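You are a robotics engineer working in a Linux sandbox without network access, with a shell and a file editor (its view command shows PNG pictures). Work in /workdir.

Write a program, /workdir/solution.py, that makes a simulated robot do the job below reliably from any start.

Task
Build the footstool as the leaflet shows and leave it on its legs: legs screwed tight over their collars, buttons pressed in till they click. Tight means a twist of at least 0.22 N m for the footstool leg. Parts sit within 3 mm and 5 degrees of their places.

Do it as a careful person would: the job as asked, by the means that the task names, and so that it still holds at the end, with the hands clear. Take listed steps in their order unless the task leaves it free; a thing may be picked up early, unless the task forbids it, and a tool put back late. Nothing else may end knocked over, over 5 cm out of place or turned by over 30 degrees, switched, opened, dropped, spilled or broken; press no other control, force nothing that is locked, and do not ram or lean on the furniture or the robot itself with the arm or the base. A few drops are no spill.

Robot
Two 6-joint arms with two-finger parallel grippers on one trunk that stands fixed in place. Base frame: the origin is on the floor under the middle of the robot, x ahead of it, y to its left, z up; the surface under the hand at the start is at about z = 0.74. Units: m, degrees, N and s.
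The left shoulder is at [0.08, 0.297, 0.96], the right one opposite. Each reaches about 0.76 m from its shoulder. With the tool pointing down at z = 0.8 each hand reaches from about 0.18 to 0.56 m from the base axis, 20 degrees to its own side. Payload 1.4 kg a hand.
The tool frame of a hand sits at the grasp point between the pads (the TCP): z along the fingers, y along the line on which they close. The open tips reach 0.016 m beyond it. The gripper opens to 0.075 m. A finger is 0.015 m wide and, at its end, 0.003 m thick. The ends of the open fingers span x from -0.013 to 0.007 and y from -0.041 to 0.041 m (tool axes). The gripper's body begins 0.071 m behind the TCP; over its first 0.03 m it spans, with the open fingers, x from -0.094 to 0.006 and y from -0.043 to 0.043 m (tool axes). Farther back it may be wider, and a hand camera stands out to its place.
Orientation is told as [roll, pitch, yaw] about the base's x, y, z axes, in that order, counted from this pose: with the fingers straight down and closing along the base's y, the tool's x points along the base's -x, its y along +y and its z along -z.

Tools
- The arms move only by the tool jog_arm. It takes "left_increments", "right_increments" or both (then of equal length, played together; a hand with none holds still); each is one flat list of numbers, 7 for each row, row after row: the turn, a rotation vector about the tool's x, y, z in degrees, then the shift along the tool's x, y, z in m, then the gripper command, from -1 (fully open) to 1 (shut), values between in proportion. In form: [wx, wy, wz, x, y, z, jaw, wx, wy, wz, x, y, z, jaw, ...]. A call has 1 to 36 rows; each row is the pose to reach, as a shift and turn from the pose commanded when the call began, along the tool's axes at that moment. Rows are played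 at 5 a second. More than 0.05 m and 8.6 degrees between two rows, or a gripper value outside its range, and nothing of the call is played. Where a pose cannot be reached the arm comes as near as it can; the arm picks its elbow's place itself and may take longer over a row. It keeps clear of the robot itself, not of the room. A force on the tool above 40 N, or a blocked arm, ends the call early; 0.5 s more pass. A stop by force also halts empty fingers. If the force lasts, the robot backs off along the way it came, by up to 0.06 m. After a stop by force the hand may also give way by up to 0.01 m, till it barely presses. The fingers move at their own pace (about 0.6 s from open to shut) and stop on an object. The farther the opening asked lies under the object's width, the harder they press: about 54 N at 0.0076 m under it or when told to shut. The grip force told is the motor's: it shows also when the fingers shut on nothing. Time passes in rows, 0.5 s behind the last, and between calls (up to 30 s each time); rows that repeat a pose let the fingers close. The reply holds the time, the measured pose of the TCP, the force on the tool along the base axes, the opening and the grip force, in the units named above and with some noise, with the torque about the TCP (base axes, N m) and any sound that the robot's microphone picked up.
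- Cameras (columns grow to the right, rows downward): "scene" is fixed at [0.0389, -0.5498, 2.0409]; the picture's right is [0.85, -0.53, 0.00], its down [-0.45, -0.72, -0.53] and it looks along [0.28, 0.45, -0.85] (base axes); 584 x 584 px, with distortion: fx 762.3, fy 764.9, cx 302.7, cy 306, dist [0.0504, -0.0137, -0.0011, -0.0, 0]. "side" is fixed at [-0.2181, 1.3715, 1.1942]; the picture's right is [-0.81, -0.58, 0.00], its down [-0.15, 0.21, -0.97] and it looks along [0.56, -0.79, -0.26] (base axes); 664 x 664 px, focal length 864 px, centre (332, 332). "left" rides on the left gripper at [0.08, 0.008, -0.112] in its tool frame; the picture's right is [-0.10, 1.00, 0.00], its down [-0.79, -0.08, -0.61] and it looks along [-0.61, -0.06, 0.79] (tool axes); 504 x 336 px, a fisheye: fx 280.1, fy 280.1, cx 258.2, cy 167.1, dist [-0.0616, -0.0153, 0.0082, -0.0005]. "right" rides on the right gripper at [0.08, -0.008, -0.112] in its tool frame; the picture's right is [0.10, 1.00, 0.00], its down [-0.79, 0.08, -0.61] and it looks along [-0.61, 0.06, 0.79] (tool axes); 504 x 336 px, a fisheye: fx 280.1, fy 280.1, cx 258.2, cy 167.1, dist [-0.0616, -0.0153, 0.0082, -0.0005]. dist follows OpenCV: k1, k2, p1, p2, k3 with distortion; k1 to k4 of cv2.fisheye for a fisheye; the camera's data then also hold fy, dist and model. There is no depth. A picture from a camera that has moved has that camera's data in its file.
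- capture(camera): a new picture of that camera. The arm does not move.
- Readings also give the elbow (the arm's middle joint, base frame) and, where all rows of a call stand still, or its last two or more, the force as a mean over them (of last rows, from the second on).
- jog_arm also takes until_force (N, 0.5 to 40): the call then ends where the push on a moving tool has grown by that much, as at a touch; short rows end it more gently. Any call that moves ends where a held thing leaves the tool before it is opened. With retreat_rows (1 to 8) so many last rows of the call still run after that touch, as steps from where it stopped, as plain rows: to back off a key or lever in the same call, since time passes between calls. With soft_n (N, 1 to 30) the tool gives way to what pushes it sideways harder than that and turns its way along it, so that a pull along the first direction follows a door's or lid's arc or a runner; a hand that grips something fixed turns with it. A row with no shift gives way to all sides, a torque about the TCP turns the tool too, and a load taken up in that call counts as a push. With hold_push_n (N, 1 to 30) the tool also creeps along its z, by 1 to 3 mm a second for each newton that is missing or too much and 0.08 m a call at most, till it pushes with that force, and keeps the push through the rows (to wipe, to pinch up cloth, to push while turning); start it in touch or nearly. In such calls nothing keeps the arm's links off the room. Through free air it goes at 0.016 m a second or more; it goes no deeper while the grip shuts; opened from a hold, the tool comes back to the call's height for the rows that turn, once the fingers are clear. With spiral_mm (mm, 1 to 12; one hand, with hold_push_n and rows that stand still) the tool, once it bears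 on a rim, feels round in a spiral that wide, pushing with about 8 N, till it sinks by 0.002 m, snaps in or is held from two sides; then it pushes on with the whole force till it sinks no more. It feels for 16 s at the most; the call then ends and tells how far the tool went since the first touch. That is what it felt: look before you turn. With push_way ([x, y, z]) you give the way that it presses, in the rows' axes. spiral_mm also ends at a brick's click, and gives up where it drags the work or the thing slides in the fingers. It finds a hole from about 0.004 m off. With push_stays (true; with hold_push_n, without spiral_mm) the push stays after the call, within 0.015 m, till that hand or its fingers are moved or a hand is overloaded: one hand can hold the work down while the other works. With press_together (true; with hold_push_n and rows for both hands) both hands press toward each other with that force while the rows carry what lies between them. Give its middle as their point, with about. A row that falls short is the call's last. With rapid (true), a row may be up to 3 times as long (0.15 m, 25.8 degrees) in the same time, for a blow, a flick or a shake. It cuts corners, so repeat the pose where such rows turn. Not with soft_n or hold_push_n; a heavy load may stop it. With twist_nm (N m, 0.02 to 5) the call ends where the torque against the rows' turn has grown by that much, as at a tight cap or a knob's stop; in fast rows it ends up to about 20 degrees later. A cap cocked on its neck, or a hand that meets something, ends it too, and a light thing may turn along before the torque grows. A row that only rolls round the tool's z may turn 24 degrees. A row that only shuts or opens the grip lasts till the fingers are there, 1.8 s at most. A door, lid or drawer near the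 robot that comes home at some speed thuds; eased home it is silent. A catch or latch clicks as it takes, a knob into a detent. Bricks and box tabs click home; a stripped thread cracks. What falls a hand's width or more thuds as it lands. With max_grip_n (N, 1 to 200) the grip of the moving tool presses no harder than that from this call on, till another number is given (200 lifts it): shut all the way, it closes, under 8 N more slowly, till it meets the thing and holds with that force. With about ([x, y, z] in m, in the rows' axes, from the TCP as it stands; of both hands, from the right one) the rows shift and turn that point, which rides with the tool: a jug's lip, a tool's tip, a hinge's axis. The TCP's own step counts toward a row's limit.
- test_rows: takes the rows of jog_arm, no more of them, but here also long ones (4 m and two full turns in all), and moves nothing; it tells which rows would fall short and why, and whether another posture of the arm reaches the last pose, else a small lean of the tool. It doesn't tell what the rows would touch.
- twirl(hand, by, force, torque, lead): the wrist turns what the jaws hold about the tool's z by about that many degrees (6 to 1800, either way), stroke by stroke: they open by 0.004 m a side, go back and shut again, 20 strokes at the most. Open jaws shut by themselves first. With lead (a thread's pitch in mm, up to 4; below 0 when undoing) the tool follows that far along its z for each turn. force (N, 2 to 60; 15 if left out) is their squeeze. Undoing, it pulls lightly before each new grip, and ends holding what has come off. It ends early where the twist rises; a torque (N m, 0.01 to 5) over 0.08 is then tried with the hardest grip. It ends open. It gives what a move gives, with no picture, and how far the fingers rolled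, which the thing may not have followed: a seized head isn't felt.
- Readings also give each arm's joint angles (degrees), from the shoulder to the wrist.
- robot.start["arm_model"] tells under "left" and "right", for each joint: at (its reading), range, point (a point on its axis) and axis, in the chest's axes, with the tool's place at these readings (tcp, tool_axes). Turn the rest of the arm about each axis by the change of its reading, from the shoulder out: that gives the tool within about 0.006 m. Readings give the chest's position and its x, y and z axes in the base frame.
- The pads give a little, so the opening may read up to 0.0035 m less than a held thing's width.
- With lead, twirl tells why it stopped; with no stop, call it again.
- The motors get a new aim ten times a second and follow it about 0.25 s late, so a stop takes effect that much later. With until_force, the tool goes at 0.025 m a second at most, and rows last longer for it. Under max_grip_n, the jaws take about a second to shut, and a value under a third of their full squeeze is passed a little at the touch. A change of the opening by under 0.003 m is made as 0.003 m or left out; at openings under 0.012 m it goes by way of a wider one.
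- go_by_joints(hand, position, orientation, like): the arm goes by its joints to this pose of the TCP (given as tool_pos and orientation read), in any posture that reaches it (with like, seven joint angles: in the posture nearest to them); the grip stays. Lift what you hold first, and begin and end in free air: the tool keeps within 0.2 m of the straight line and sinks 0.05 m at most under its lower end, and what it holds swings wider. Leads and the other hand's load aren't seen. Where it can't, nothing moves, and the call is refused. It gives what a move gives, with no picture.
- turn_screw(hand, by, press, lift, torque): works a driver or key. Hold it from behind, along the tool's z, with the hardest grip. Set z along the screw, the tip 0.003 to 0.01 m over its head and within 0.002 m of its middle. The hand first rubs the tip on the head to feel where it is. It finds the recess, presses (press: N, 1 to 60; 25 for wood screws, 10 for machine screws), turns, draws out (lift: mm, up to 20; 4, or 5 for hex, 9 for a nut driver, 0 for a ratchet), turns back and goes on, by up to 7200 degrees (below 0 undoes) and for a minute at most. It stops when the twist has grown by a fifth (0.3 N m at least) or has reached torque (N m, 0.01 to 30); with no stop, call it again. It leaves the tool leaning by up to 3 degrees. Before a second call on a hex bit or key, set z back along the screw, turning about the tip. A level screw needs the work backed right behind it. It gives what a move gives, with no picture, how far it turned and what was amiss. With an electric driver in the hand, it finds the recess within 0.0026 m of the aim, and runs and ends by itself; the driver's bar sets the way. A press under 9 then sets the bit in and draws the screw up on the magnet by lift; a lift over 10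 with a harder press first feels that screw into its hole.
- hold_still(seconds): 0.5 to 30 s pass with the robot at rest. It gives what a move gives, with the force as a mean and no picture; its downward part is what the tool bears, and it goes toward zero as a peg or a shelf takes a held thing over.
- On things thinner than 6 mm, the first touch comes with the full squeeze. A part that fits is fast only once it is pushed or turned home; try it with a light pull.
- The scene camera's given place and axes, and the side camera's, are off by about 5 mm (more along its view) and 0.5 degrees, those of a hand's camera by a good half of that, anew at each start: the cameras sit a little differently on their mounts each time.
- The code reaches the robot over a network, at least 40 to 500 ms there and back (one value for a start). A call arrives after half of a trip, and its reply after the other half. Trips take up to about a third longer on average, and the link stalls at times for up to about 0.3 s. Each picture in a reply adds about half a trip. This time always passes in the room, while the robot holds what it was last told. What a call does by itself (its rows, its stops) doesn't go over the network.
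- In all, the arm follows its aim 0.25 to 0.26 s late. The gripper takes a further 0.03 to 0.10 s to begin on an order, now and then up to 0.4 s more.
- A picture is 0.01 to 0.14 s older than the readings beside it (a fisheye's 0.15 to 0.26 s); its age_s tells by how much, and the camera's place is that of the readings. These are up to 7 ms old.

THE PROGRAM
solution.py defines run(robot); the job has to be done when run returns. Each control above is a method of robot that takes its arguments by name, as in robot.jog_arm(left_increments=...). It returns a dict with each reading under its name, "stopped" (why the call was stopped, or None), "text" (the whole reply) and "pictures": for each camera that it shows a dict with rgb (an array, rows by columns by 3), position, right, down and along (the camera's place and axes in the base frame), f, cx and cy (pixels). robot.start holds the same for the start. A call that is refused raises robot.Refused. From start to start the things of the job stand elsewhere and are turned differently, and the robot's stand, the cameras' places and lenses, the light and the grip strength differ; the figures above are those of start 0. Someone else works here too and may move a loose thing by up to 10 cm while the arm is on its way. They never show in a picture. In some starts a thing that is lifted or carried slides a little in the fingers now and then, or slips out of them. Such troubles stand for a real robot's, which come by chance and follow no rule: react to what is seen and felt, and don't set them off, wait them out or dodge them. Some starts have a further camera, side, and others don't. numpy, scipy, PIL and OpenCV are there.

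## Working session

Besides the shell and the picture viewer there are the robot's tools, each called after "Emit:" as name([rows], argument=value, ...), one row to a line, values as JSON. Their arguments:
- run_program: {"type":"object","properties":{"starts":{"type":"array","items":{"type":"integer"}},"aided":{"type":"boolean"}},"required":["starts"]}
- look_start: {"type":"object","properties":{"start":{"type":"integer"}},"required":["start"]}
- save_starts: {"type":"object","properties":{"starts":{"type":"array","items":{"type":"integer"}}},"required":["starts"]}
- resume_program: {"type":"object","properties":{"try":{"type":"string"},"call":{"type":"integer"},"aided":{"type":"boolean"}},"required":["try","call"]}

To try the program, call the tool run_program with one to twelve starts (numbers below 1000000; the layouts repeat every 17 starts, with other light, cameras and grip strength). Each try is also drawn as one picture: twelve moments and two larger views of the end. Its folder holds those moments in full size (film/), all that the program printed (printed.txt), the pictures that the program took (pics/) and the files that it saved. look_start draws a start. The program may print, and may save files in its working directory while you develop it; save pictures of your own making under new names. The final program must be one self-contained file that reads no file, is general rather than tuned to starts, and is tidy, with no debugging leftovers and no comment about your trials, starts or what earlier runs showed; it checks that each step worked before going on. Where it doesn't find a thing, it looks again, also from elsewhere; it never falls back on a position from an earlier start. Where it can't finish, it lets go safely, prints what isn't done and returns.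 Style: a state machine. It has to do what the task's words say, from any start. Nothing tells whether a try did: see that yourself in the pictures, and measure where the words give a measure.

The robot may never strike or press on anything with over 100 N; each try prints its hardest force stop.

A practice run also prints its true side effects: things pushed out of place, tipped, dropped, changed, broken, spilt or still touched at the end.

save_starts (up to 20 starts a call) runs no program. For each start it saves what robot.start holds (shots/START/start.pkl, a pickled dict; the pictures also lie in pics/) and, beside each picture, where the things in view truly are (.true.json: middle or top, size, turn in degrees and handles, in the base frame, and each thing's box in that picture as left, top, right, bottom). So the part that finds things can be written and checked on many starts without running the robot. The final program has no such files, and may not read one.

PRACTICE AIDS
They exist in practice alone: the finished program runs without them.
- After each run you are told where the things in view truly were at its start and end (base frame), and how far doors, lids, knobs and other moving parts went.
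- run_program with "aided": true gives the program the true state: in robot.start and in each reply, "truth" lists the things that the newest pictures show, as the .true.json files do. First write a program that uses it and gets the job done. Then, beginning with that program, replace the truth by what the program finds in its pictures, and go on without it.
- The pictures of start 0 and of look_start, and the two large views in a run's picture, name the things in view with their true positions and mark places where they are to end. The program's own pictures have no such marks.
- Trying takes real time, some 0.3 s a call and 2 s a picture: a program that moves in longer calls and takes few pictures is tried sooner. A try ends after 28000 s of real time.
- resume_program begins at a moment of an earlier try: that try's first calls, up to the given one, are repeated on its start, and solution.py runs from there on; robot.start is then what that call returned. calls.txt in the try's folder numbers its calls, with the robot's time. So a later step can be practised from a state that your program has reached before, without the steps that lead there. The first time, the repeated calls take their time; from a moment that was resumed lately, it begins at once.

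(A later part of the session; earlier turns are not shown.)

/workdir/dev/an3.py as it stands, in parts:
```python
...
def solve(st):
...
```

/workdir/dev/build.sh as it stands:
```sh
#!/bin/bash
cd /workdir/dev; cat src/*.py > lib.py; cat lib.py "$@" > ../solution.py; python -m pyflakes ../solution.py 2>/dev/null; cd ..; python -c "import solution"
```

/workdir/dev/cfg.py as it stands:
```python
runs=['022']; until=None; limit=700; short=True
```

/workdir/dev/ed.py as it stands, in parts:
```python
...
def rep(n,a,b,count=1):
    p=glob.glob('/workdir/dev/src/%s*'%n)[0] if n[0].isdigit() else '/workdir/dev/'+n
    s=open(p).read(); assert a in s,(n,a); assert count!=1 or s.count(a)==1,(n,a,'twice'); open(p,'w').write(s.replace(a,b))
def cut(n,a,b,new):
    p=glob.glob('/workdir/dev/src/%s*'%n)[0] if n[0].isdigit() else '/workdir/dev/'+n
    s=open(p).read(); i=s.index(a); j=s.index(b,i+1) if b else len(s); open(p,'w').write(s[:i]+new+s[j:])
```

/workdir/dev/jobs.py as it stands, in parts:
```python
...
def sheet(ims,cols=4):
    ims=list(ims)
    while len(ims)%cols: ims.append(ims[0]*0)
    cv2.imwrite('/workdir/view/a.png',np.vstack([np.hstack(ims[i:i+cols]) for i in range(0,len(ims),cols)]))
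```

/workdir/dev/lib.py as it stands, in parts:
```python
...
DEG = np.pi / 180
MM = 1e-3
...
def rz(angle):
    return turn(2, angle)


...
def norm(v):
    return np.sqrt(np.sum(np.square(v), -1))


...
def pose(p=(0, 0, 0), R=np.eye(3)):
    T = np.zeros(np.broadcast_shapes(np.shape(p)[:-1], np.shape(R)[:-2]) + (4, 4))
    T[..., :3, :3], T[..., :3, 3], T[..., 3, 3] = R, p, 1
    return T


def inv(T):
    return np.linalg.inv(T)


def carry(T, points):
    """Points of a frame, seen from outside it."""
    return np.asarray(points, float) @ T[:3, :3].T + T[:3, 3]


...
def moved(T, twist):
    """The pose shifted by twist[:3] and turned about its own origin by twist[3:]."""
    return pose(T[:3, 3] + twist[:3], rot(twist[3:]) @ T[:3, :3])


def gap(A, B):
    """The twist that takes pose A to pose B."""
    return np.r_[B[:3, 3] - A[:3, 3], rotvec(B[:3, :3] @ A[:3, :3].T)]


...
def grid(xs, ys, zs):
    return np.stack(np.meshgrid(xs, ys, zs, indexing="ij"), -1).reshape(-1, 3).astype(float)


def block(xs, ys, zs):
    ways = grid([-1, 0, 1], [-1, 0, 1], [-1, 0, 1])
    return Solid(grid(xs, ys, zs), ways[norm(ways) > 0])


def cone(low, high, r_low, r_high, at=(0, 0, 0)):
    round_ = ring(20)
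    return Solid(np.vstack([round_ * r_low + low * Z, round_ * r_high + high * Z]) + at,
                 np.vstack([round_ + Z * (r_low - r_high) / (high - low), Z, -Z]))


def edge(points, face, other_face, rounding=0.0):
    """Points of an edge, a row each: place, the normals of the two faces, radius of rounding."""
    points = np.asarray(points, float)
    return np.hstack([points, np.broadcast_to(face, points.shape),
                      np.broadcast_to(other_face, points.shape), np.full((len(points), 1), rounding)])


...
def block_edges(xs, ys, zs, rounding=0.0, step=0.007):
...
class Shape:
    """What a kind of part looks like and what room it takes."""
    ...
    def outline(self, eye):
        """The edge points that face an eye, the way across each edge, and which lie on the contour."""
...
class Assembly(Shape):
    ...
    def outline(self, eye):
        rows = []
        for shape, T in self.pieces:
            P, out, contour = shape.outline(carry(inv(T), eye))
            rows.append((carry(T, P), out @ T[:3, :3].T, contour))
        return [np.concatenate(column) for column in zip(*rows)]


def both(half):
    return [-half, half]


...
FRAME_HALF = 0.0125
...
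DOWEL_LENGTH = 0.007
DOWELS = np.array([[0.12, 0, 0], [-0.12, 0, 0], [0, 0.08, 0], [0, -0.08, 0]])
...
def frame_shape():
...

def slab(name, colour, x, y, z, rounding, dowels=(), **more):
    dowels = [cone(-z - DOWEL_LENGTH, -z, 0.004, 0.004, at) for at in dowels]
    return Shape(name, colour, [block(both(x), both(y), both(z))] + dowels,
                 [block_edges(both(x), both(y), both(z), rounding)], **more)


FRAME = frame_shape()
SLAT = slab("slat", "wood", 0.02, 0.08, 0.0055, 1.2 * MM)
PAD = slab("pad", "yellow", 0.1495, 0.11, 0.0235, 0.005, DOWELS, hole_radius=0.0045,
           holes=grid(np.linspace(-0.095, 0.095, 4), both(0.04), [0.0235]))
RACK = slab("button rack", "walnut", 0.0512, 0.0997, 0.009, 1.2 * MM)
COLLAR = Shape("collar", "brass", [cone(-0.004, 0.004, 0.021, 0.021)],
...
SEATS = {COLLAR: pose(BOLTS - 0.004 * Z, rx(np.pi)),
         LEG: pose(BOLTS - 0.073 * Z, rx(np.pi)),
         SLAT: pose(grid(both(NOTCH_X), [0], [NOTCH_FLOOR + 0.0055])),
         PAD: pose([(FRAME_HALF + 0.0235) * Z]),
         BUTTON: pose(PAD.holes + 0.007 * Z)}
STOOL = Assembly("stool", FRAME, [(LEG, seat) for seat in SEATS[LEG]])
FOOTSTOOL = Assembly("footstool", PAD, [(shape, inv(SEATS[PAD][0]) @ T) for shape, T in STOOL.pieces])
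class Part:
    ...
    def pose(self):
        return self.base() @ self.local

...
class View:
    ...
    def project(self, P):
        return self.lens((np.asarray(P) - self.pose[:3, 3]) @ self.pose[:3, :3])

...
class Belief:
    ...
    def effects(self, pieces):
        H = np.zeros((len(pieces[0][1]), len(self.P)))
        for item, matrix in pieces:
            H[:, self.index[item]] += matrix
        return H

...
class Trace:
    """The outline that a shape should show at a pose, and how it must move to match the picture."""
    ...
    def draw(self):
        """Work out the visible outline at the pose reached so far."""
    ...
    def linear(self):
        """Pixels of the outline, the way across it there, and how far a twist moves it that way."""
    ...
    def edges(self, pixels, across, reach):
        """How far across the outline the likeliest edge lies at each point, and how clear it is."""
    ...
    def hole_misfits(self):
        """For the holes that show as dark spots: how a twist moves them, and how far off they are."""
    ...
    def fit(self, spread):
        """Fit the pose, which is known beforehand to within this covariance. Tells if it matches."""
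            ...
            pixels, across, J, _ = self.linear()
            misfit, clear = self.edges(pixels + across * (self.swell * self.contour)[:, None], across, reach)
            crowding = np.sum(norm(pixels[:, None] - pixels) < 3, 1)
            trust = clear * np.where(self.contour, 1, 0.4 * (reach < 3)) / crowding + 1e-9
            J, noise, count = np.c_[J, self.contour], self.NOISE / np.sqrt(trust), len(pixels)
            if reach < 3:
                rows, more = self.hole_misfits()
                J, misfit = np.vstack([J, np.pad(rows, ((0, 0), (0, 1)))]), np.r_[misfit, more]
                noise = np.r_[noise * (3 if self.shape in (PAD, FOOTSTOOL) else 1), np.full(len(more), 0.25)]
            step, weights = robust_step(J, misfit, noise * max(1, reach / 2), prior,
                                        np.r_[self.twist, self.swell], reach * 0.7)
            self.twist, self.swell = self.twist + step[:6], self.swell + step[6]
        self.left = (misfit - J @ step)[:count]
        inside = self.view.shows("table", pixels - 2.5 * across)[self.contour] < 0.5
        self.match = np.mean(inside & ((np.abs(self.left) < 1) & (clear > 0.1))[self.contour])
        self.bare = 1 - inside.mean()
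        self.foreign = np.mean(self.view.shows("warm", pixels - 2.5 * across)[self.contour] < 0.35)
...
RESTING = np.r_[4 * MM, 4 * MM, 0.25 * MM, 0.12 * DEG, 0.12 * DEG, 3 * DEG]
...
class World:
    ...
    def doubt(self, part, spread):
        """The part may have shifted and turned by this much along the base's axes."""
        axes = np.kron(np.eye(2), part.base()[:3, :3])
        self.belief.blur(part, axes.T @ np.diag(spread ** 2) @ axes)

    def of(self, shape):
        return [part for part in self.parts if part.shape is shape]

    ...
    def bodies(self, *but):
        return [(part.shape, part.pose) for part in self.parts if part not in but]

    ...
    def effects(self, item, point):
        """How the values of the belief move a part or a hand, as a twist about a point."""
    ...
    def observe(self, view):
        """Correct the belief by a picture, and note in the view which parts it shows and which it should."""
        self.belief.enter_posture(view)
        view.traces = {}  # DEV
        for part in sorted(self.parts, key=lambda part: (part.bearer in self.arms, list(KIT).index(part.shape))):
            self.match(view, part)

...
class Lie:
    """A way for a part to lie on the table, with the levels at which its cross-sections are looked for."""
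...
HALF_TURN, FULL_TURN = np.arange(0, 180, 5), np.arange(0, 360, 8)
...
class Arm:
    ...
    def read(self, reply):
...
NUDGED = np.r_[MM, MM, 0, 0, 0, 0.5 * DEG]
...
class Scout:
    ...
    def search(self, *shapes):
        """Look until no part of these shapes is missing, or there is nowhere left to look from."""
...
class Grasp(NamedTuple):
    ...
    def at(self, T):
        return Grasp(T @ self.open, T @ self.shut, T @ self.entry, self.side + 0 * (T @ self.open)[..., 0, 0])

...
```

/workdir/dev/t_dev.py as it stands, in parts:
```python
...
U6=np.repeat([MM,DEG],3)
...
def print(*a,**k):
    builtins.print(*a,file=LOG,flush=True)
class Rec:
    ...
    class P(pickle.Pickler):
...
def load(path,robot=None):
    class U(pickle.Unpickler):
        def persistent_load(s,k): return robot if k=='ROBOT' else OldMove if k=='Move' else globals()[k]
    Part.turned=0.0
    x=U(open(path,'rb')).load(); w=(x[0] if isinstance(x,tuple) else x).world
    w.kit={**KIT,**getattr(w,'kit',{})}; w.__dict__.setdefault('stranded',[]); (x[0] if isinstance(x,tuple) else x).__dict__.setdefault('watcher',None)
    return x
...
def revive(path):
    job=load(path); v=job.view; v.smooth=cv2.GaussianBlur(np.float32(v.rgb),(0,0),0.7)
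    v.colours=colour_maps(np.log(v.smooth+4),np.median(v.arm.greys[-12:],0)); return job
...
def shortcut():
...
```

View /workdir/view/a.png

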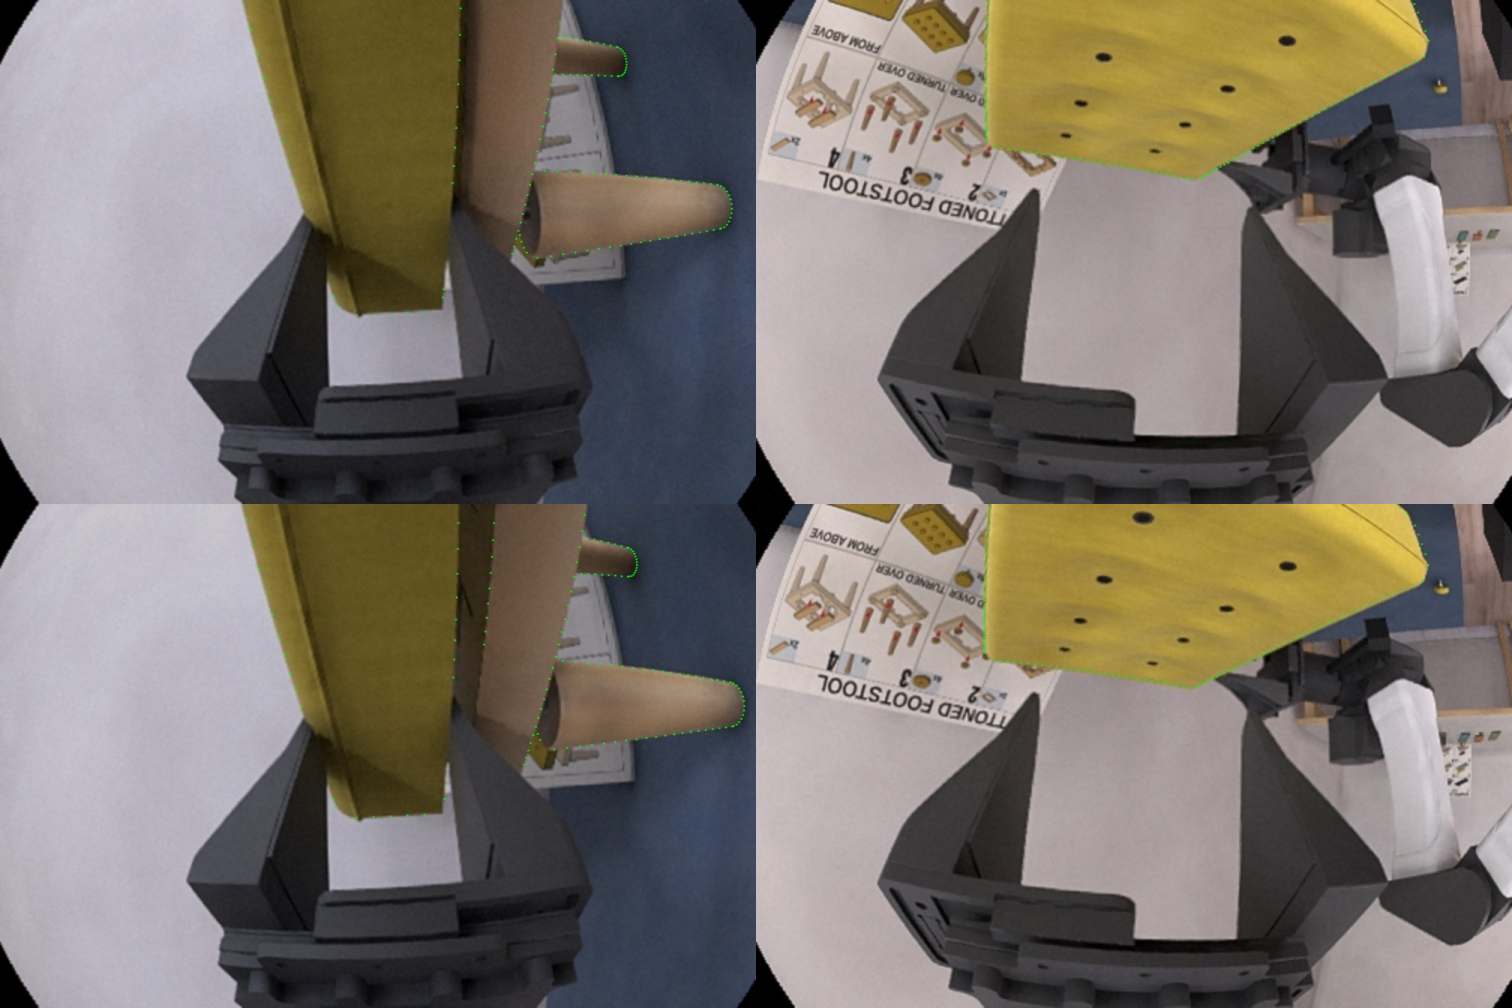

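```bash
cd /workdir/dev && sed -n 1,94p src/05_parts.py; cat > /tmp/h.py <<'E'
exec(open('/workdir/dev/jobs.py').read())
shortcut()
ims=[]
for n,box in ((423,(0,0,504,336)),(463,(0,0,504,336)),(558,(190,120,358,232)),(559,(378,0,504,84))):
    j=revive('/workdir/runs/023_start1/look%d.pkl'%n); v=j.view
    im=v.rgb[box[1]:box[3],box[0]:box[2],::-1]
    ims.append(cv2.resize(np.clip(im*1.3,0,255).astype(np.uint8),(756,504),interpolation=cv2.INTER_CUBIC))
sheet(ims,2)
E
python /tmp/h.py
```

```text
# ---------------------------------------------------------------- the parts

class Solid:
    """A convex body, given by its faces and a ball that holds it."""

    def __init__(self, corners, normals):
        self.corners = np.asarray(corners, float)
        self.normals = unit(np.asarray(normals, float))
        self.levels = (self.corners @ self.normals.T).max(0)
        self.middle = self.corners.mean(0)
        self.radius = norm(self.corners - self.middle).max()

    def distance(self, P):
        return (P @ self.normals.T - self.levels).max(-1)

    def hides(self, eye, P, margin):
        """Whether the lines from the eye to the points pass through the body."""
        start = self.normals @ eye - self.levels - margin
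        slope = (P - eye) @ self.normals.T
        at = -start / np.where(np.abs(slope) < 1e-9, 1e-9, slope)
        enter = np.where(slope <= -1e-9, at, 0).max(-1)
        leave = np.where(slope > -1e-9, at, 1).min(-1)
        return np.maximum(enter, 0) < np.minimum(leave, 1 - (2 * MM + 3 * max(margin, 0)) / norm(P - eye))


def ring(count):
    angle = (np.arange(count) + 0.5) * 2 * np.pi / count
    return np.stack([np.cos(angle), np.sin(angle), np.zeros(count)], 1)


def grid(xs, ys, zs):
    return np.stack(np.meshgrid(xs, ys, zs, indexing="ij"), -1).reshape(-1, 3).astype(float)


def block(xs, ys, zs):
    ways = grid([-1, 0, 1], [-1, 0, 1], [-1, 0, 1])
    return Solid(grid(xs, ys, zs), ways[norm(ways) > 0])


def cone(low, high, r_low, r_high, at=(0, 0, 0)):
    round_ = ring(20)
    return Solid(np.vstack([round_ * r_low + low * Z, round_ * r_high + high * Z]) + at,
                 np.vstack([round_ + Z * (r_low - r_high) / (high - low), Z, -Z]))


def edge(points, face, other_face, rounding=0.0):
    """Points of an edge, a row each: place, the normals of the two faces, radius of rounding."""
    points = np.asarray(points, float)
    return np.hstack([points, np.broadcast_to(face, points.shape),
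                      np.broadcast_to(other_face, points.shape), np.full((len(points), 1), rounding)])


def straight(a, b, face, other_face, rounding=0.0, step=0.007):
    count = max(2, int(norm(np.subtract(b, a)) / step))
    return edge(np.linspace(a, b, 2 * count + 1)[1::2], face, other_face, rounding)


def rim(radius, z, face, count=40, rounding=0.0):
    return edge(ring(count) * radius + z * Z, face, ring(count), rounding)


def block_edges(xs, ys, zs, rounding=0.0, step=0.007):
    ends = np.array([xs, ys, zs]) + [rounding, -rounding]
    rows = []
    for i, j, k in ((0, 1, 2), (1, 2, 0), (2, 0, 1)):
        for m, n in np.ndindex(2, 2):
            line = np.zeros((2, 3))
            line[:, i], line[:, j], line[:, k] = ends[i], ends[j, m], ends[k, n]
            rows.append(straight(*line, np.eye(3)[j] * (2 * m - 1), np.eye(3)[k] * (2 * n - 1),
                                 rounding, step))
    return np.vstack(rows)


class Shape:
    """What a kind of part looks like and what room it takes."""

    def __init__(self, name, colour, solids, edges, holes=(), hole_radius=0.0, taper=None, blurred=None):
        self.name, self.colour, self.solids, self.edges = name, colour, solids, np.vstack(edges)
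        self.holes, self.hole_radius = np.array(holes, float).reshape(-1, 3), hole_radius
        self.taper, self.blurred = taper, blurred
        self.corners = np.vstack([solid.corners for solid in solids])
        self.radius = norm(self.corners).max()
        self.foot = self.corners[:, 2].min() * Z
        self.skin = self.skin_points()

    def skin_points(self):
        """A few points along the edges and sides, to stand for the part while it is carried."""
        P, a, b, rounding = np.split(self.edges, [3, 6, 9], 1)
        P = P + (a + b) * rounding
        if self.taper:
            low, high, r_low, r_high = self.taper
            return np.vstack(np.linspace(ring(8) * r_low + low * Z, ring(8) * r_high + high * Z, 6))
```

View /workdir/view/a.png

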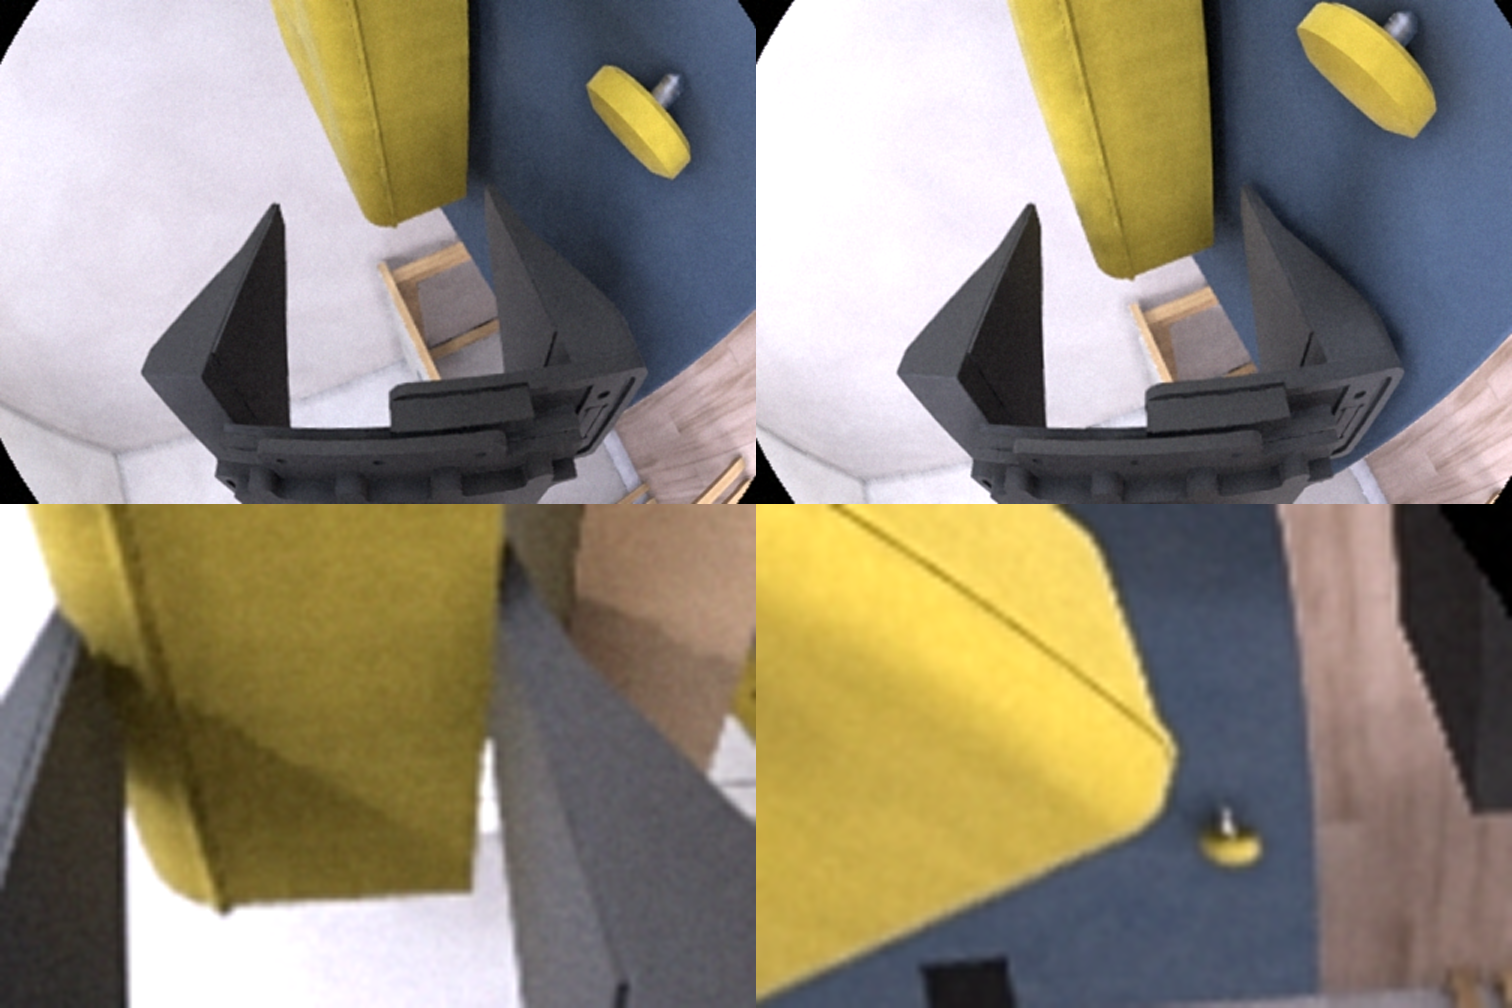

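```bash
cd /workdir/dev && cat > /tmp/padfit.py <<'E'
exec(open('/workdir/dev/jobs.py').read())
shortcut()
import random
def edges_of(p):
    hx,hy,top,bot,rt,rb,rc=p; rows=[]
    def line(a,b,f,g,r,n): return edge(np.linspace(a,b,2*n+1)[1::2],f,g,r)
    for sx in (1,-1):
        for (u,hu,w,hw,n) in ((X,hx,Y,hy,28),(Y,hy,X,hx,40)):
            rows.append(line(sx*u*(hu-rt)+w*(hw-.014)+Z*(top-rt),sx*u*(hu-rt)-w*(hw-.014)+Z*(top-rt),sx*u,Z,rt,n))
            rows.append(line(sx*u*(hu-rb)+w*(hw-.012)+Z*(bot+rb),sx*u*(hu-rb)-w*(hw-.012)+Z*(bot+rb),sx*u,-Z,rb,n))
        for sy in (1,-1): rows.append(line([sx*(hx-rc),sy*(hy-rc),bot+.002],[sx*(hx-rc),sy*(hy-rc),top-.014],sx*X,sy*Y,rc,7))
    return np.vstack(rows)
def shape_of(p): return Shape('pad','yellow',PAD.solids,[edges_of(p)],PAD.holes,PAD.hole_radius)
F=sorted(glob.glob('/workdir/runs/020_start*/look*.pkl'))+sorted(glob.glob('/workdir/runs/023_start1/look*.pkl'))[:22]+['/workdir/runs/023_start1/look%d.pkl'%n for n in (558,559)]
V=[]
for f in F:
    j=load(f); pads=j.world.of(PAD)
    if not pads or pads[0] not in j.view.traces: continue
    t=j.view.traces[pads[0]]
    if t.ok and norm(j.view.pose[:3,3]-pads[0].place)<.36 and len(t.points)>30:
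        j=revive(f); pad=j.world.of(PAD)[0]; V.append([j.view,pad.pose,j.world.bodies(pad)+j.world.fixtures,f])
print(len(V))
p=np.array([.15,.11,.0235,-.0215,.009,.0001,.008])
S=np.diag(np.r_[[2*MM]*3,[.7*DEG]*3]**2)
for it in range(4):
    A=np.diag([1/(5*MM)**2]*7); b=np.zeros(7); rs=[]; sh=shape_of(p); alt=[shape_of(p+1e-5*e) for e in np.eye(7)]
    for v,T,others,f in V:
        t=Trace(v,sh,T,others)
        if not t.fit(S): continue
        t.draw(); px,ac,J,_=t.linear(); mis,clear=t.edges(px,ac,2); Tn=moved(T,t.twist); eye=carry(inv(Tn),v.pose[:3,3])
        P0=sh.outline(eye)[0]; idx=cdist(t.points,P0).argmin(1)
        try: D=np.array([np.sum((v.project(carry(Tn,a.outline(eye)[0][idx]))-px)*ac,1)/1e-5 for a in alt]).T
        except IndexError: continue
        if np.abs(D).max()>1e4: continue
        w=clear*t.contour/(.5**2)/(1+(mis/.8)**2)
        rows,more=t.hole_misfits()
        JJ=np.vstack([np.c_[J,np.ones(len(J)),D],np.c_[rows,np.zeros((len(more),8))]]); m=np.r_[mis,more]; w=np.r_[w,np.full(len(more),1/.2**2)/(1+more**2)]
        H=JJ.T@(JJ*w[:,None]); g=JJ.T@(w*m); H[:6,:6]+=np.linalg.inv(S); g[:6]-=np.linalg.solve(S,t.twist); H[6,6]+=1/.2**2
        K=H[7:,:7]@np.linalg.inv(H[:7,:7]); A+=H[7:,7:]-K@H[:7,7:]; b+=g[7:]-K@g[:7]
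        rs.append((np.sqrt(np.average(np.minimum(mis**2,2),weights=clear*t.contour+1e-9)),t.match,np.sqrt(np.mean(more**2)) if len(more) else np.nan))
    print(p*1000,len(rs),np.nanmean(rs,0),np.sqrt(np.diag(np.linalg.inv(A)))*1000)
    p=p+np.linalg.solve(A,b)
E
time python /tmp/padfit.py
```

```text
Traceback (most recent call last):
  File "/tmp/padfit.py", line 18, in <module>
    if not pads or pads[0] not in j.view.traces: continue
                                  ^^^^^^^^^^^^^
AttributeError: 'View' object has no attribute 'traces'

real	0m0.383s
user	0m0.351s
sys	0m0.028s
```

```bash
cd /workdir/dev && python - <<'E'
s=open('/tmp/padfit.py').read()
a=s.index("    if not pads or pads[0] not in"); b=s.index("print(len(V))")
s=s[:a]+"""    if not pads or norm(j.view.pose[:3,3]-pads[0].place)>.36: continue
    if len(Trace(j.view,PAD,pads[0].pose,[]).points)<40: continue
    j=revive(f); pad=j.world.of(PAD)[0]; j.view.seen={}; j.world.observe(j.view)
    if pad in j.view.seen: V.append([j.view,pad.pose,j.world.bodies(pad)+j.world.fixtures,f])
"""+s[b:]
open('/tmp/padfit.py','w').write(s)
E
time python /tmp/padfit.py
```

```text
74
[150.  110.   23.5 -21.5   9.    0.1   8. ] 73 [0.4  0.96 0.78] [0.13 0.1  0.18 0.71 0.44 1.11 0.6 ]
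[149.4  110.09  27.2  -20.47  11.05   0.97  10.66] 74 [0.25 0.98 0.17] [0.1  0.08 0.13 0.64 0.34 0.98 0.37]
[149.42 110.1   27.49 -20.96  11.17   1.54  12.57] 74 [0.21 0.99 0.16] [0.1  0.08 0.13 0.62 0.34 0.96 0.36]
[149.45 110.13  27.56 -21.02  11.29   1.74  12.92] 74 [0.22 0.99 0.16] [0.1  0.08 0.13 0.62 0.34 0.96 0.36]
real	0m12.587s
user	0m11.933s
sys	0m0.479s
```

```bash
cd /workdir/dev && cat >> /tmp/padfit.py <<'E'
zs=[]
for v,T,others,f in V:
    t=Trace(v,sh,T,others)
    if T[2,3]<.78 and t.fit(4*S) and len(t.hole_misfits()[1])>6: zs.append(moved(T,t.twist)[2,3])
print(np.sort(zs)*1000)
E
python /tmp/padfit.py | tail -3; python - <<'E'
import json,glob
for f in glob.glob('/workdir/shots/1/pics/*scene*.true.json')+glob.glob('/workdir/shots/1/*scene*.true.json'):
    d=json.load(open(f))
    for t in (d if isinstance(d,list) else d.get('things',[])):
        if 'pad' in t['name'] or 'button' in t['name']: print(t)
E
grep -l 'snap' /workdir/runs/0*/log.txt | head
```

```text
[149.42 110.1   27.49 -20.96  11.17   1.54  12.57] 74 [0.21 0.99 0.16] [0.1  0.08 0.13 0.62 0.34 0.96 0.36]
[149.45 110.13  27.56 -21.02  11.29   1.74  12.92] 74 [0.22 0.99 0.16] [0.1  0.08 0.13 0.62 0.34 0.96 0.36]
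[770.89 771.18 771.81 772.02 772.09 772.1  772.2  772.23 772.31 772.33 772.4  772.41 772.47 772.49 772.56 772.65 772.76 773.02 773.04 773.07 773.08 773.14 773.16]
{'name': 'footstool pad', 'centre': [0.41, 0.593, 0.767], 'size': [0.3, 0.22, 0.055], 'yaw': -93.0, 'tilt': 0, 'foot_top_z': [0.74, 0.795], 'box': [353, 64, 521, 223]}
{'name': 'footstool button', 'centre': [0.316, 0.107, 0.751], 'size': [0.026, 0.026, 0.022], 'yaw': 38.0, 'tilt': 0, 'foot_top_z': [0.74, 0.762], 'box': [246, 268, 258, 282]}
{'name': 'footstool button', 'centre': [0.311, -0.299, 0.751], 'size': [0.026, 0.026, 0.022], 'yaw': -86.0, 'tilt': 0, 'foot_top_z': [0.74, 0.762], 'box': [101, 412, 116, 426]}
{'name': 'footstool button', 'centre': [0.685, -0.197, 0.751], 'size': [0.026, 0.026, 0.022], 'yaw': 143.0, 'tilt': 0, 'foot_top_z': [0.74, 0.762], 'box': [277, 504, 291, 518]}
{'name': 'footstool button', 'centre': [0.573, -0.037, 0.751], 'size': [0.026, 0.026, 0.022], 'yaw': 45.0, 'tilt': 0, 'foot_top_z': [0.74, 0.762], 'box': [290, 403, 303, 416]}
```

```bash
cd /workdir/dev && grep -n '0\.0235\|0\.029\b\|0\.1495\|0\.047\b\|0\.0295\|0\.0265\|DOWEL_LENGTH\|0\.0305' src/*.py | cut -c1-170; cat src/35_search.py
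```

```text
src/05_parts.py:156:DOWEL_LENGTH = 0.007
src/05_parts.py:179:    dowels = [cone(-z - DOWEL_LENGTH, -z, 0.004, 0.004, at) for at in dowels]
src/05_parts.py:186:PAD = slab("pad", "yellow", 0.1495, 0.11, 0.0235, 0.005, DOWELS, hole_radius=0.0045,
src/05_parts.py:187:           holes=grid(np.linspace(-0.095, 0.095, 4), both(0.04), [0.0235]))
src/05_parts.py:201:         PAD: pose([(FRAME_HALF + 0.0235) * Z]),
src/35_search.py:34:        Lie(PAD, 0, 0.0305, [0.045], HALF_TURN, RESTING * [1, 1, 3, 1, 1, 1]),
src/40_arm.py:94:            count = int(max(norm(step[:3]) / 0.047, norm(step[3:]) / (8 * DEG)) / length) + 1
src/60_handle.py:133:    for side, asides, cost in ((pose(-0.1495 * X), [-0.06, 0, 0.06], 1.0),
src/60_handle.py:137:                T = hand(pitch, slant, roll, aside, OPEN, -0.0295)
src/60_handle.py:138:                grasp = Grasp(T, hand(-90, slant, roll, aside, 0.047, -0.0265), shifted(T, -grasps.lift * X))
src/60_handle.py:139:                grasps.add(grasp.at(side), 0.047, cost + steep + (slant / 40) ** 2 + (aside / 0.065) ** 2)
src/60_handle.py:149:    Grasps(LEG, ALL_ROUND, 0.047, 30, 0.07, 0.05).nip(0.032, 0.003, PITCHES, False)
src/90_job.py:105:        lengthwise = pose(grid([-0.05, 0, 0.05], [-0.075, 0, 0.075], [0.029]), rz(np.pi / 2))
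src/90_job.py:106:        for stop in pad.pose @ np.vstack([lengthwise, pose(grid(np.linspace(-0.1, 0.1, 6), [0], [0.029]))]):


# ---------------------------------------------------------------- finding things

CELL = 0.003
CHART = grid(0.08 + CELL * np.arange(312), -0.75 + CELL * np.arange(600), [TABLE]).reshape(312, 600, 3)
ASKEW = np.r_[[4 * MM] * 3, [12 * DEG] * 3]


class Lie:
    """A way for a part to lie on the table, with the levels at which its cross-sections are looked for."""

    def __init__(self, shape, tilt, height, levels, headings=(0,), spread=RESTING, axis=1):
        self.shape, self.tilt, self.levels, self.spread = shape, tilt, levels, spread
        self.poses = pose(height * Z, rz(np.array(headings) * DEG) @ turn(axis, tilt * DEG))

    def stencil(self, T, level):
        """Weights that are high where a colour fills the cross-section and not what surrounds it."""
        half = int((self.shape.radius + 0.012) / CELL)
        steps = CELL * np.arange(-half, half + 1)
        inside = self.shape.distance(carry(inv(T), grid(steps, steps, [level]))) < -0.5 * MM
        inside = np.uint8(inside.reshape(len(steps), -1))
        around = cv2.dilate(inside, disc(9)) - cv2.dilate(inside, disc(3))
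        return np.float32(inside / inside.sum() - around / around.sum())


HALF_TURN, FULL_TURN = np.arange(0, 180, 5), np.arange(0, 360, 8)
LIES = (Lie(FRAME, 180, FRAME_HALF, [0.02], HALF_TURN),
        Lie(STOOL, 0, 0.1505, [0.158], HALF_TURN),
        Lie(STOOL, 180, FRAME_HALF, [0.02, 0.1], HALF_TURN),
        Lie(STOOL, 86.1, 0.1006, [0.02, 0.1, 0.175], FULL_TURN, axis=0),
        Lie(STOOL, 86.1, 0.1405, [0.02, 0.14, 0.255], FULL_TURN),
        Lie(FOOTSTOOL, 0, 0.1865, [0.2], HALF_TURN),
        Lie(PAD, 0, 0.0305, [0.045], HALF_TURN, RESTING * [1, 1, 3, 1, 1, 1]),
        Lie(RACK, 0, 0.009, [0.014], HALF_TURN),
        Lie(SLAT, 0, 0.0055, [0.008], HALF_TURN),
        Lie(LEG, 0, 0.065, [0.012, 0.06, 0.12]),
        Lie(LEG, 93.3, 0.0162, [0.016], FULL_TURN, RESTING * [1, 1, 2, 4, 4, 2]),
        Lie(COLLAR, 0, 0.004, [0.006]),
        Lie(BUTTON, 0, 0.018, [0.018]),
        Lie(BUTTON, 0, 0.026, [0.026]),
        Lie(BUTTON, 45, 0.0135, [0.0135], np.arange(0, 360, 45), RESTING * [1, 1, 3, 12, 12, 6]),
        Lie(BUTTON, 90, 0.013, [0.013], np.arange(0, 360, 30), RESTING * [1, 1, 3, 12, 12, 5]),
        Lie(BUTTON, 180, 0.004, [0.004], spread=RESTING * [1, 1, 3, 30, 30, 1]),
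        Lie(BUTTON, 0, 0.024, [0.024], spread=ASKEW))


def prism(outline, low, high, up=Z):
    """A body that rises from the convex hull of points on the table."""
    corners = cv2.convexHull(np.float32(outline[:, :2]))
    corners = np.pad(cv2.approxPolyDP(corners, 0.004, True)[:, 0], ((0, 0), (0, 1)))
    normals, corners = cross(np.roll(corners, -1, 0) - corners, up), corners + low * Z
    return Solid(np.vstack([corners, corners + (high - low) * up]), np.vstack([normals, Z, -Z]))


def obstacle(solid):
    return Shape("obstacle", None, [solid], [np.zeros((0, 10))]), np.eye(4)


class Search:
    """Finds things by laying pictures over one another, as if seen from above."""

    def __init__(self, world, views):
        self.world, self.views = world, views

    def spread_out(self, level):
        """For each view, the pixels of the chart's cells at a level, and how well it sees them."""
        coarse = cv2.resize(CHART, None, fx=0.25, fy=0.25) + level * Z
        for view in self.views:
            data = np.dstack([view.project(coarse), norm(coarse - view.pose[:3, 3])])
            data = cv2.resize(np.float32(data), None, fx=4, fy=4)
            pixels, distance = data[..., :2], data[..., 2]
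            yield view, pixels, view.free(pixels) * (distance < 0.65) * (0.3 / distance) ** 2

    def covered(self, view, but):
        """The pixels that known parts account for."""
        mask = np.zeros_like(view.gripper)
        for part in set(self.world.parts) - set(but):
            for solid in part.shape.solids:
                corners = carry(part.pose, solid.corners)
                pixels = view.project((corners + corners[:, None]).reshape(-1, 3) / 2 if len(corners) < 9 else corners)
                if view.inside(pixels, -80).any():
                    cv2.fillConvexPoly(mask, cv2.convexHull(np.int32(pixels.round())), 1)
        return cv2.dilate(mask, disc(5))

    def layer(self, colour, level, covered):
        total, weights = 0.02, 0.1
        for view, pixels, weight in self.spread_out(level):
            weight = weight * (sample(covered[view], pixels, cv2.INTER_NEAREST) == 0)
            total = total + weight * (view.shows("warm", pixels) + view.shows(colour, pixels)) / 2
            weights = weights + weight
        return np.float32(total / weights)

    def bare_table(self):
        votes = sum((weight > 0) * view.shows("table", pixels) for view, pixels, weight in self.spread_out(0))
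        bare = cv2.morphologyEx(np.uint8(votes > 0.9), cv2.MORPH_OPEN, disc(5))
        _, labels, stats, _ = cv2.connectedComponentsWithStats(bare)
        return bare, labels == 1 + stats[1:, cv2.CC_STAT_AREA].argmax()

    def find_table(self):
        self.world.table = prism(CHART[self.bare_table()[1]], 0, 2)

    def find_fixtures(self):
        """What else covers a good piece of the table is the leaflet, which leans back. It is kept clear of."""
        cells = CHART.reshape(-1, 3)
        unknown = (self.bare_table()[0].ravel() == 0) & (self.world.table.distance(cells) < 0)
        for shape, T in self.world.bodies():
            unknown[unknown] = shape.distance(carry(inv(T), cells[unknown])) > 0.02
        unknown = cv2.morphologyEx(np.uint8(unknown.reshape(CHART.shape[:2])), cv2.MORPH_OPEN, np.ones((19, 19)))
        count, labels = cv2.connectedComponents(unknown)
        for label in range(1, count):
            solid = prism(CHART[labels == label], TABLE, TABLE + 0.3, Z + 0.3 * X)
            if all(solid.distance(part.place) > 0 for part in self.world.parts):
                self.world.fixtures.append(obstacle(solid))

    def confirm(self, shape, T, spread):
        """Fit a part that is thought to lie here to the views that show it best. Gives its match and pose."""
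        others = self.world.bodies()
        ranks = []
        for view in self.views:
            distance = norm(T[:3, 3] - view.pose[:3, 3])
            if distance < 0.6 + shape.radius and view.inside(view.project(T[:3, 3]), -1000 * shape.radius):
                share = Trace(view, shape, T, others).share
                ranks += [(share / distance, view)] * int(share > 0.3)
        P, own, matches = np.diag(spread ** 2), np.diag(np.repeat([1.0 * MM, 0.3 * DEG], 3) ** 2), []
        for _, view in sorted(ranks, key=lambda rank: -rank[0])[:4]:
            trace = Trace(view, shape, T, others)
            if trace.fit(P + own):
                H = trace.rows
                S = H @ (P + own) @ H.T + np.eye(6)
                gain = np.linalg.solve(S, H @ P).T
                T, P = moved(T, gain @ trace.misfit), P - gain @ H @ P
                trace.match -= 0.005 * trace.misfit @ np.linalg.solve(S, trace.misfit)
            matches.append(trace.match)
        return (sum(matches) + 0.15) / (len(matches) + 0.3), T

    def is_free(self, shape, T, overlap=np.inf):
        """Whether a part could be here: on the table, and not within something else."""
        bodies = self.world.bodies() + self.world.fixtures
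        return self.world.table.distance(T[:3, 3]) < 0 and all(
            other.distance(carry(inv(at), T[:3, 3])) > (7 * MM if other is shape else -MM)
            and other.distance(carry(inv(at) @ T, shape.solids[0].corners)).min() > -overlap for other, at in bodies)

    def spots(self, lie, covered):
        """The poses in which a part may lie this way, by the colours alone, a few for each spot."""
        shape = lie.shape
        layers = [self.layer(shape.colour, level, covered) for level in lie.levels]
        merit, which = np.zeros(CHART.shape[:2]), np.zeros(CHART.shape[:2], int)
        for i, T in enumerate([pose(lie.poses[0, :3, 3])] if shape is BUTTON else lie.poses):
            fill = np.mean([cv2.filter2D(layer, -1, lie.stencil(T, level))
                            for layer, level in zip(layers, lie.levels)], 0)
            merit, which = np.maximum(merit, fill), np.where(fill > merit, i, which)
        for _ in range(self.world.missing(shape) + 8):
            cell = np.unravel_index(merit.argmax(), merit.shape)
            if merit[cell] > 0.22:
                yield shifted(lie.poses if shape is BUTTON else lie.poses[[which[cell]]], CHART[cell])
            cv2.circle(merit, (int(cell[1]), int(cell[0])), int(min(0.03, shape.radius) / CELL), 0, -1)

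    def find(self, *shapes, least):
        """Enter the parts of these shapes that are missing from the world and show in the views."""
        found, fits = [], []

        def take(match, lie, T):
            if match > least and self.world.missing(lie.shape) and self.is_free(lie.shape, T, 2.5 * MM):
                print("  find", lie.shape.name, "tilt %d" % (lean(T) / DEG), T[:3, 3] / MM, "match %.2f" % match)  # DEV
                found.append(self.world.add(lie.shape, T, lie.spread))

        for shape in filter(self.world.missing, shapes):
            covered = {view: self.covered(view, self.world.of(COLLAR) * (shape is BUTTON)) for view in self.views}
            for lie in (lie for lie in LIES if lie.shape is shape and self.world.missing(shape)):
                for guesses in self.spots(lie, covered):
                    if self.world.missing(shape) and self.is_free(shape, guesses[0]):
                        match, T = max((self.confirm(shape, T, lie.spread) for T in guesses), key=lambda fit: fit[0])
                        fits.append((match - 0.04 * (lie.spread is not RESTING), lie, T))
                        if fits[-1][0] > 0.85:
                            take(*fits.pop())
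        for fit in sorted(fits, key=lambda fit: -fit[0]):
            take(*fit)
        return found

    def find_all(self, least=0.68):
        return [part for shapes in ((FRAME, STOOL, FOOTSTOOL, PAD, RACK), (LEG, SLAT), (BUTTON, COLLAR),
                                   (LEG, COLLAR, BUTTON))
                for part in self.find(*shapes, least=least)]
```

```bash
cd /workdir/dev && python - <<'E'
from ed import *
rep('05',"DOWEL_LENGTH = 0.007\n","PAD_HALF, DOWEL_LENGTH = 0.0225, 0.01\n")
cut('05',"def slab(name","FRAME = frame_shape()",'''def pad_shape():
    """The cover bulges over the level of the holes; its top edges and its corners are well rounded."""
    x, y = both(0.1497), both(0.1101)
    top, bottom, corners = (block_edges(x, y, [-0.0221, 0.0266], rounding * MM, 0.005) for rounding in (11.3, 1.6, 12.9))
    bottom = bottom[np.min(np.abs(bottom[:, :2]) - [x[1], y[1]], 1) < -0.012]
    edges = [rows[rows[:, 5] + rows[:, 8] == facing] for rows, facing in ((top, 1), (bottom, -1), (corners, 0))]
    solids = [block(x, y, both(PAD_HALF))] + [cone(-PAD_HALF - DOWEL_LENGTH, 0, 0.004, 0.004, at) for at in DOWELS]
    return Shape("pad", "yellow", solids, edges + [edges[2] - np.pad(0.012 * Z, (0, 7))],
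                 grid(np.linspace(-0.0952, 0.0952, 4), both(0.04), [PAD_HALF]), 0.0045)


def slab(name, colour, x, y, z, rounding):
    return Shape(name, colour, [block(both(x), both(y), both(z))], [block_edges(both(x), both(y), both(z), rounding)])


''')
cut('05','PAD = slab("pad"','RACK = slab','PAD = pad_shape()\n')
rep('05',"(FRAME_HALF + 0.0235) * Z","(FRAME_HALF + PAD_HALF) * Z")
rep('05',"PAD.holes + 0.007 * Z","PAD.holes + 0.006 * Z")
rep('35',"Lie(PAD, 0, 0.0305, [0.045], HALF_TURN, RESTING * [1, 1, 3, 1, 1, 1])","Lie(PAD, 0, 0.0325, [0.045], HALF_TURN)")
rep('35',"0.1865","0.1855")
rep('60',"OPEN, -0.0295)","OPEN, -0.0315)")
rep('60',"aside, 0.047, -0.0265)","aside, 0.045, -0.0255)")
rep('60',"grasp.at(side), 0.047,","grasp.at(side), 0.0455,")
rep('25',"noise * (3 if self.shape in (PAD, FOOTSTOOL) else 1)","noise")
s=open('src/90_job.py').read().replace('[0.029]','[0.028]'); open('src/90_job.py','w').write(s)
E
cat ed.py | head -20; bash build.sh t_dev.py; cat > /tmp/p2.py <<'E'
exec(open('/workdir/dev/jobs.py').read())
shortcut()
import re
L=open('/workdir/runs/023_start1/log.txt').read().split('\n')
for i,l in enumerate(L):
    if l.startswith('pad [') and i%3==0:
        n=int(L[i-2].split()[1]); tr=np.array(re.search(r'true \[(.*?)\]',l)[1].split(),float)
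        try: j=revive('/workdir/runs/023_start1/look%d.pkl'%n)
        except FileNotFoundError: continue
        w=j.world; pad=w.of(PAD)[0]; st=j.frame
        w.doubt(pad,np.r_[[4*MM]*3,[1*DEG]*2,2*DEG]); w.doubt(st,3*NUDGED); w.observe(j.view)
        g=gap(st.pose@SEATS[PAD][0],pad.pose); 
        if abs(g[5])>2 or norm(g[3:])>2: g=gap(st.pose@SEATS[PAD][0]@pose(R=rz(np.pi)),pad.pose)
        H=w.belief.effects(w.effects(pad,pad.place))-w.belief.effects(w.effects(st,pad.place))
        print(n,g[:3]/MM-(tr-[0,0,40]),g[3:]/DEG,l.split('] ')[-1],'sd',np.sqrt(np.diag(H@w.belief.P@H.T))/U6,[round(j.view.seen.get(p,0),2) for p in (pad,st)])
E
python /tmp/p2.py
```

```text
import glob
def rep(n,a,b,count=1):
    p=glob.glob('/workdir/dev/src/%s*'%n)[0] if n[0].isdigit() else '/workdir/dev/'+n
    s=open(p).read(); assert a in s,(n,a); assert count!=1 or s.count(a)==1,(n,a,'twice'); open(p,'w').write(s.replace(a,b))
def cut(n,a,b,new):
    p=glob.glob('/workdir/dev/src/%s*'%n)[0] if n[0].isdigit() else '/workdir/dev/'+n
    s=open(p).read(); i=s.index(a); j=s.index(b,i+1) if b else len(s); open(p,'w').write(s[:i]+new+s[j:])
502 [-0.04 -0.19  0.76] [ 0.62 -0.6   0.02] yaw 0 tilt 1 sd [0.97 0.6  1.22 0.59 0.36 0.4 ] [np.float64(1.0), np.float64(0.99)]
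505 [1.02 1.1  0.38] [ 0.81 -0.94 -0.45] yaw 0 tilt 1 sd [1.06 0.58 1.22 0.59 0.34 0.4 ] [np.float64(1.0), np.float64(0.97)]
509 [1.43 0.55 0.29] [1.35 1.14 0.41] yaw 1 tilt 2 sd [1.08 0.61 1.21 0.59 0.35 0.41] [np.float64(1.0), np.float64(0.97)]
514 [0.42 0.91 0.11] [1.52 1.06 0.59] yaw 1 tilt 2 sd [1.   0.58 1.2  0.59 0.35 0.39] [np.float64(1.0), np.float64(0.98)]
558 [-0.53  0.61  0.42] [-0.21 -0.14 -0.3 ] yaw -1 tilt 0 sd [0.97 0.59 1.22 0.59 0.35 0.4 ] [np.float64(0.97), np.float64(0.98)]
594 [-1.96 -0.21 -1.69] [-0.68 -0.24 -0.1 ] yaw -1 tilt 2 sd [1.21 0.78 1.32 0.64 0.39 0.42] [np.float64(0.94), np.float64(0.95)]
599 [-0.18  0.23 -0.28] [1.75 0.88 0.31] yaw 0 tilt 2 sd [1.08 0.64 1.2  0.59 0.35 0.35] [np.float64(1.0), np.float64(0.97)]
604 [-1.08 -0.23 -0.17] [ 1.25  1.18 -0.07] yaw -1 tilt 1 sd [1.04 0.62 1.18 0.59 0.34 0.35] [np.float64(0.97), np.float64(0.98)]
657 [-0.73  0.19  0.44] [-0.29  0.03 -0.2 ] yaw -1 tilt 0 sd [0.97 0.58 1.2  0.59 0.35 0.32] [np.float64(1.0), np.float64(1.0)]
660 [-1.22  0.79  0.97] [ 0.59 -0.11  0.54] yaw 0 tilt 0 sd [1.01 0.61 1.2  0.59 0.35 0.34] [np.float64(1.0), np.float64(0.99)]
663 [-0.57 -0.06 -0.12] [1.33 0.85 0.03] yaw 0 tilt 1 sd [1.07 0.62 1.21 0.59 0.35 0.35] [np.float64(1.0), np.float64(0.96)]
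667 [-0.54 -0.1   0.4 ] [ 1.66  0.4  -0.15] yaw -1 tilt 1 sd [1.   0.6  1.2  0.59 0.35 0.35] [np.float64(0.97), np.float64(0.97)]
```

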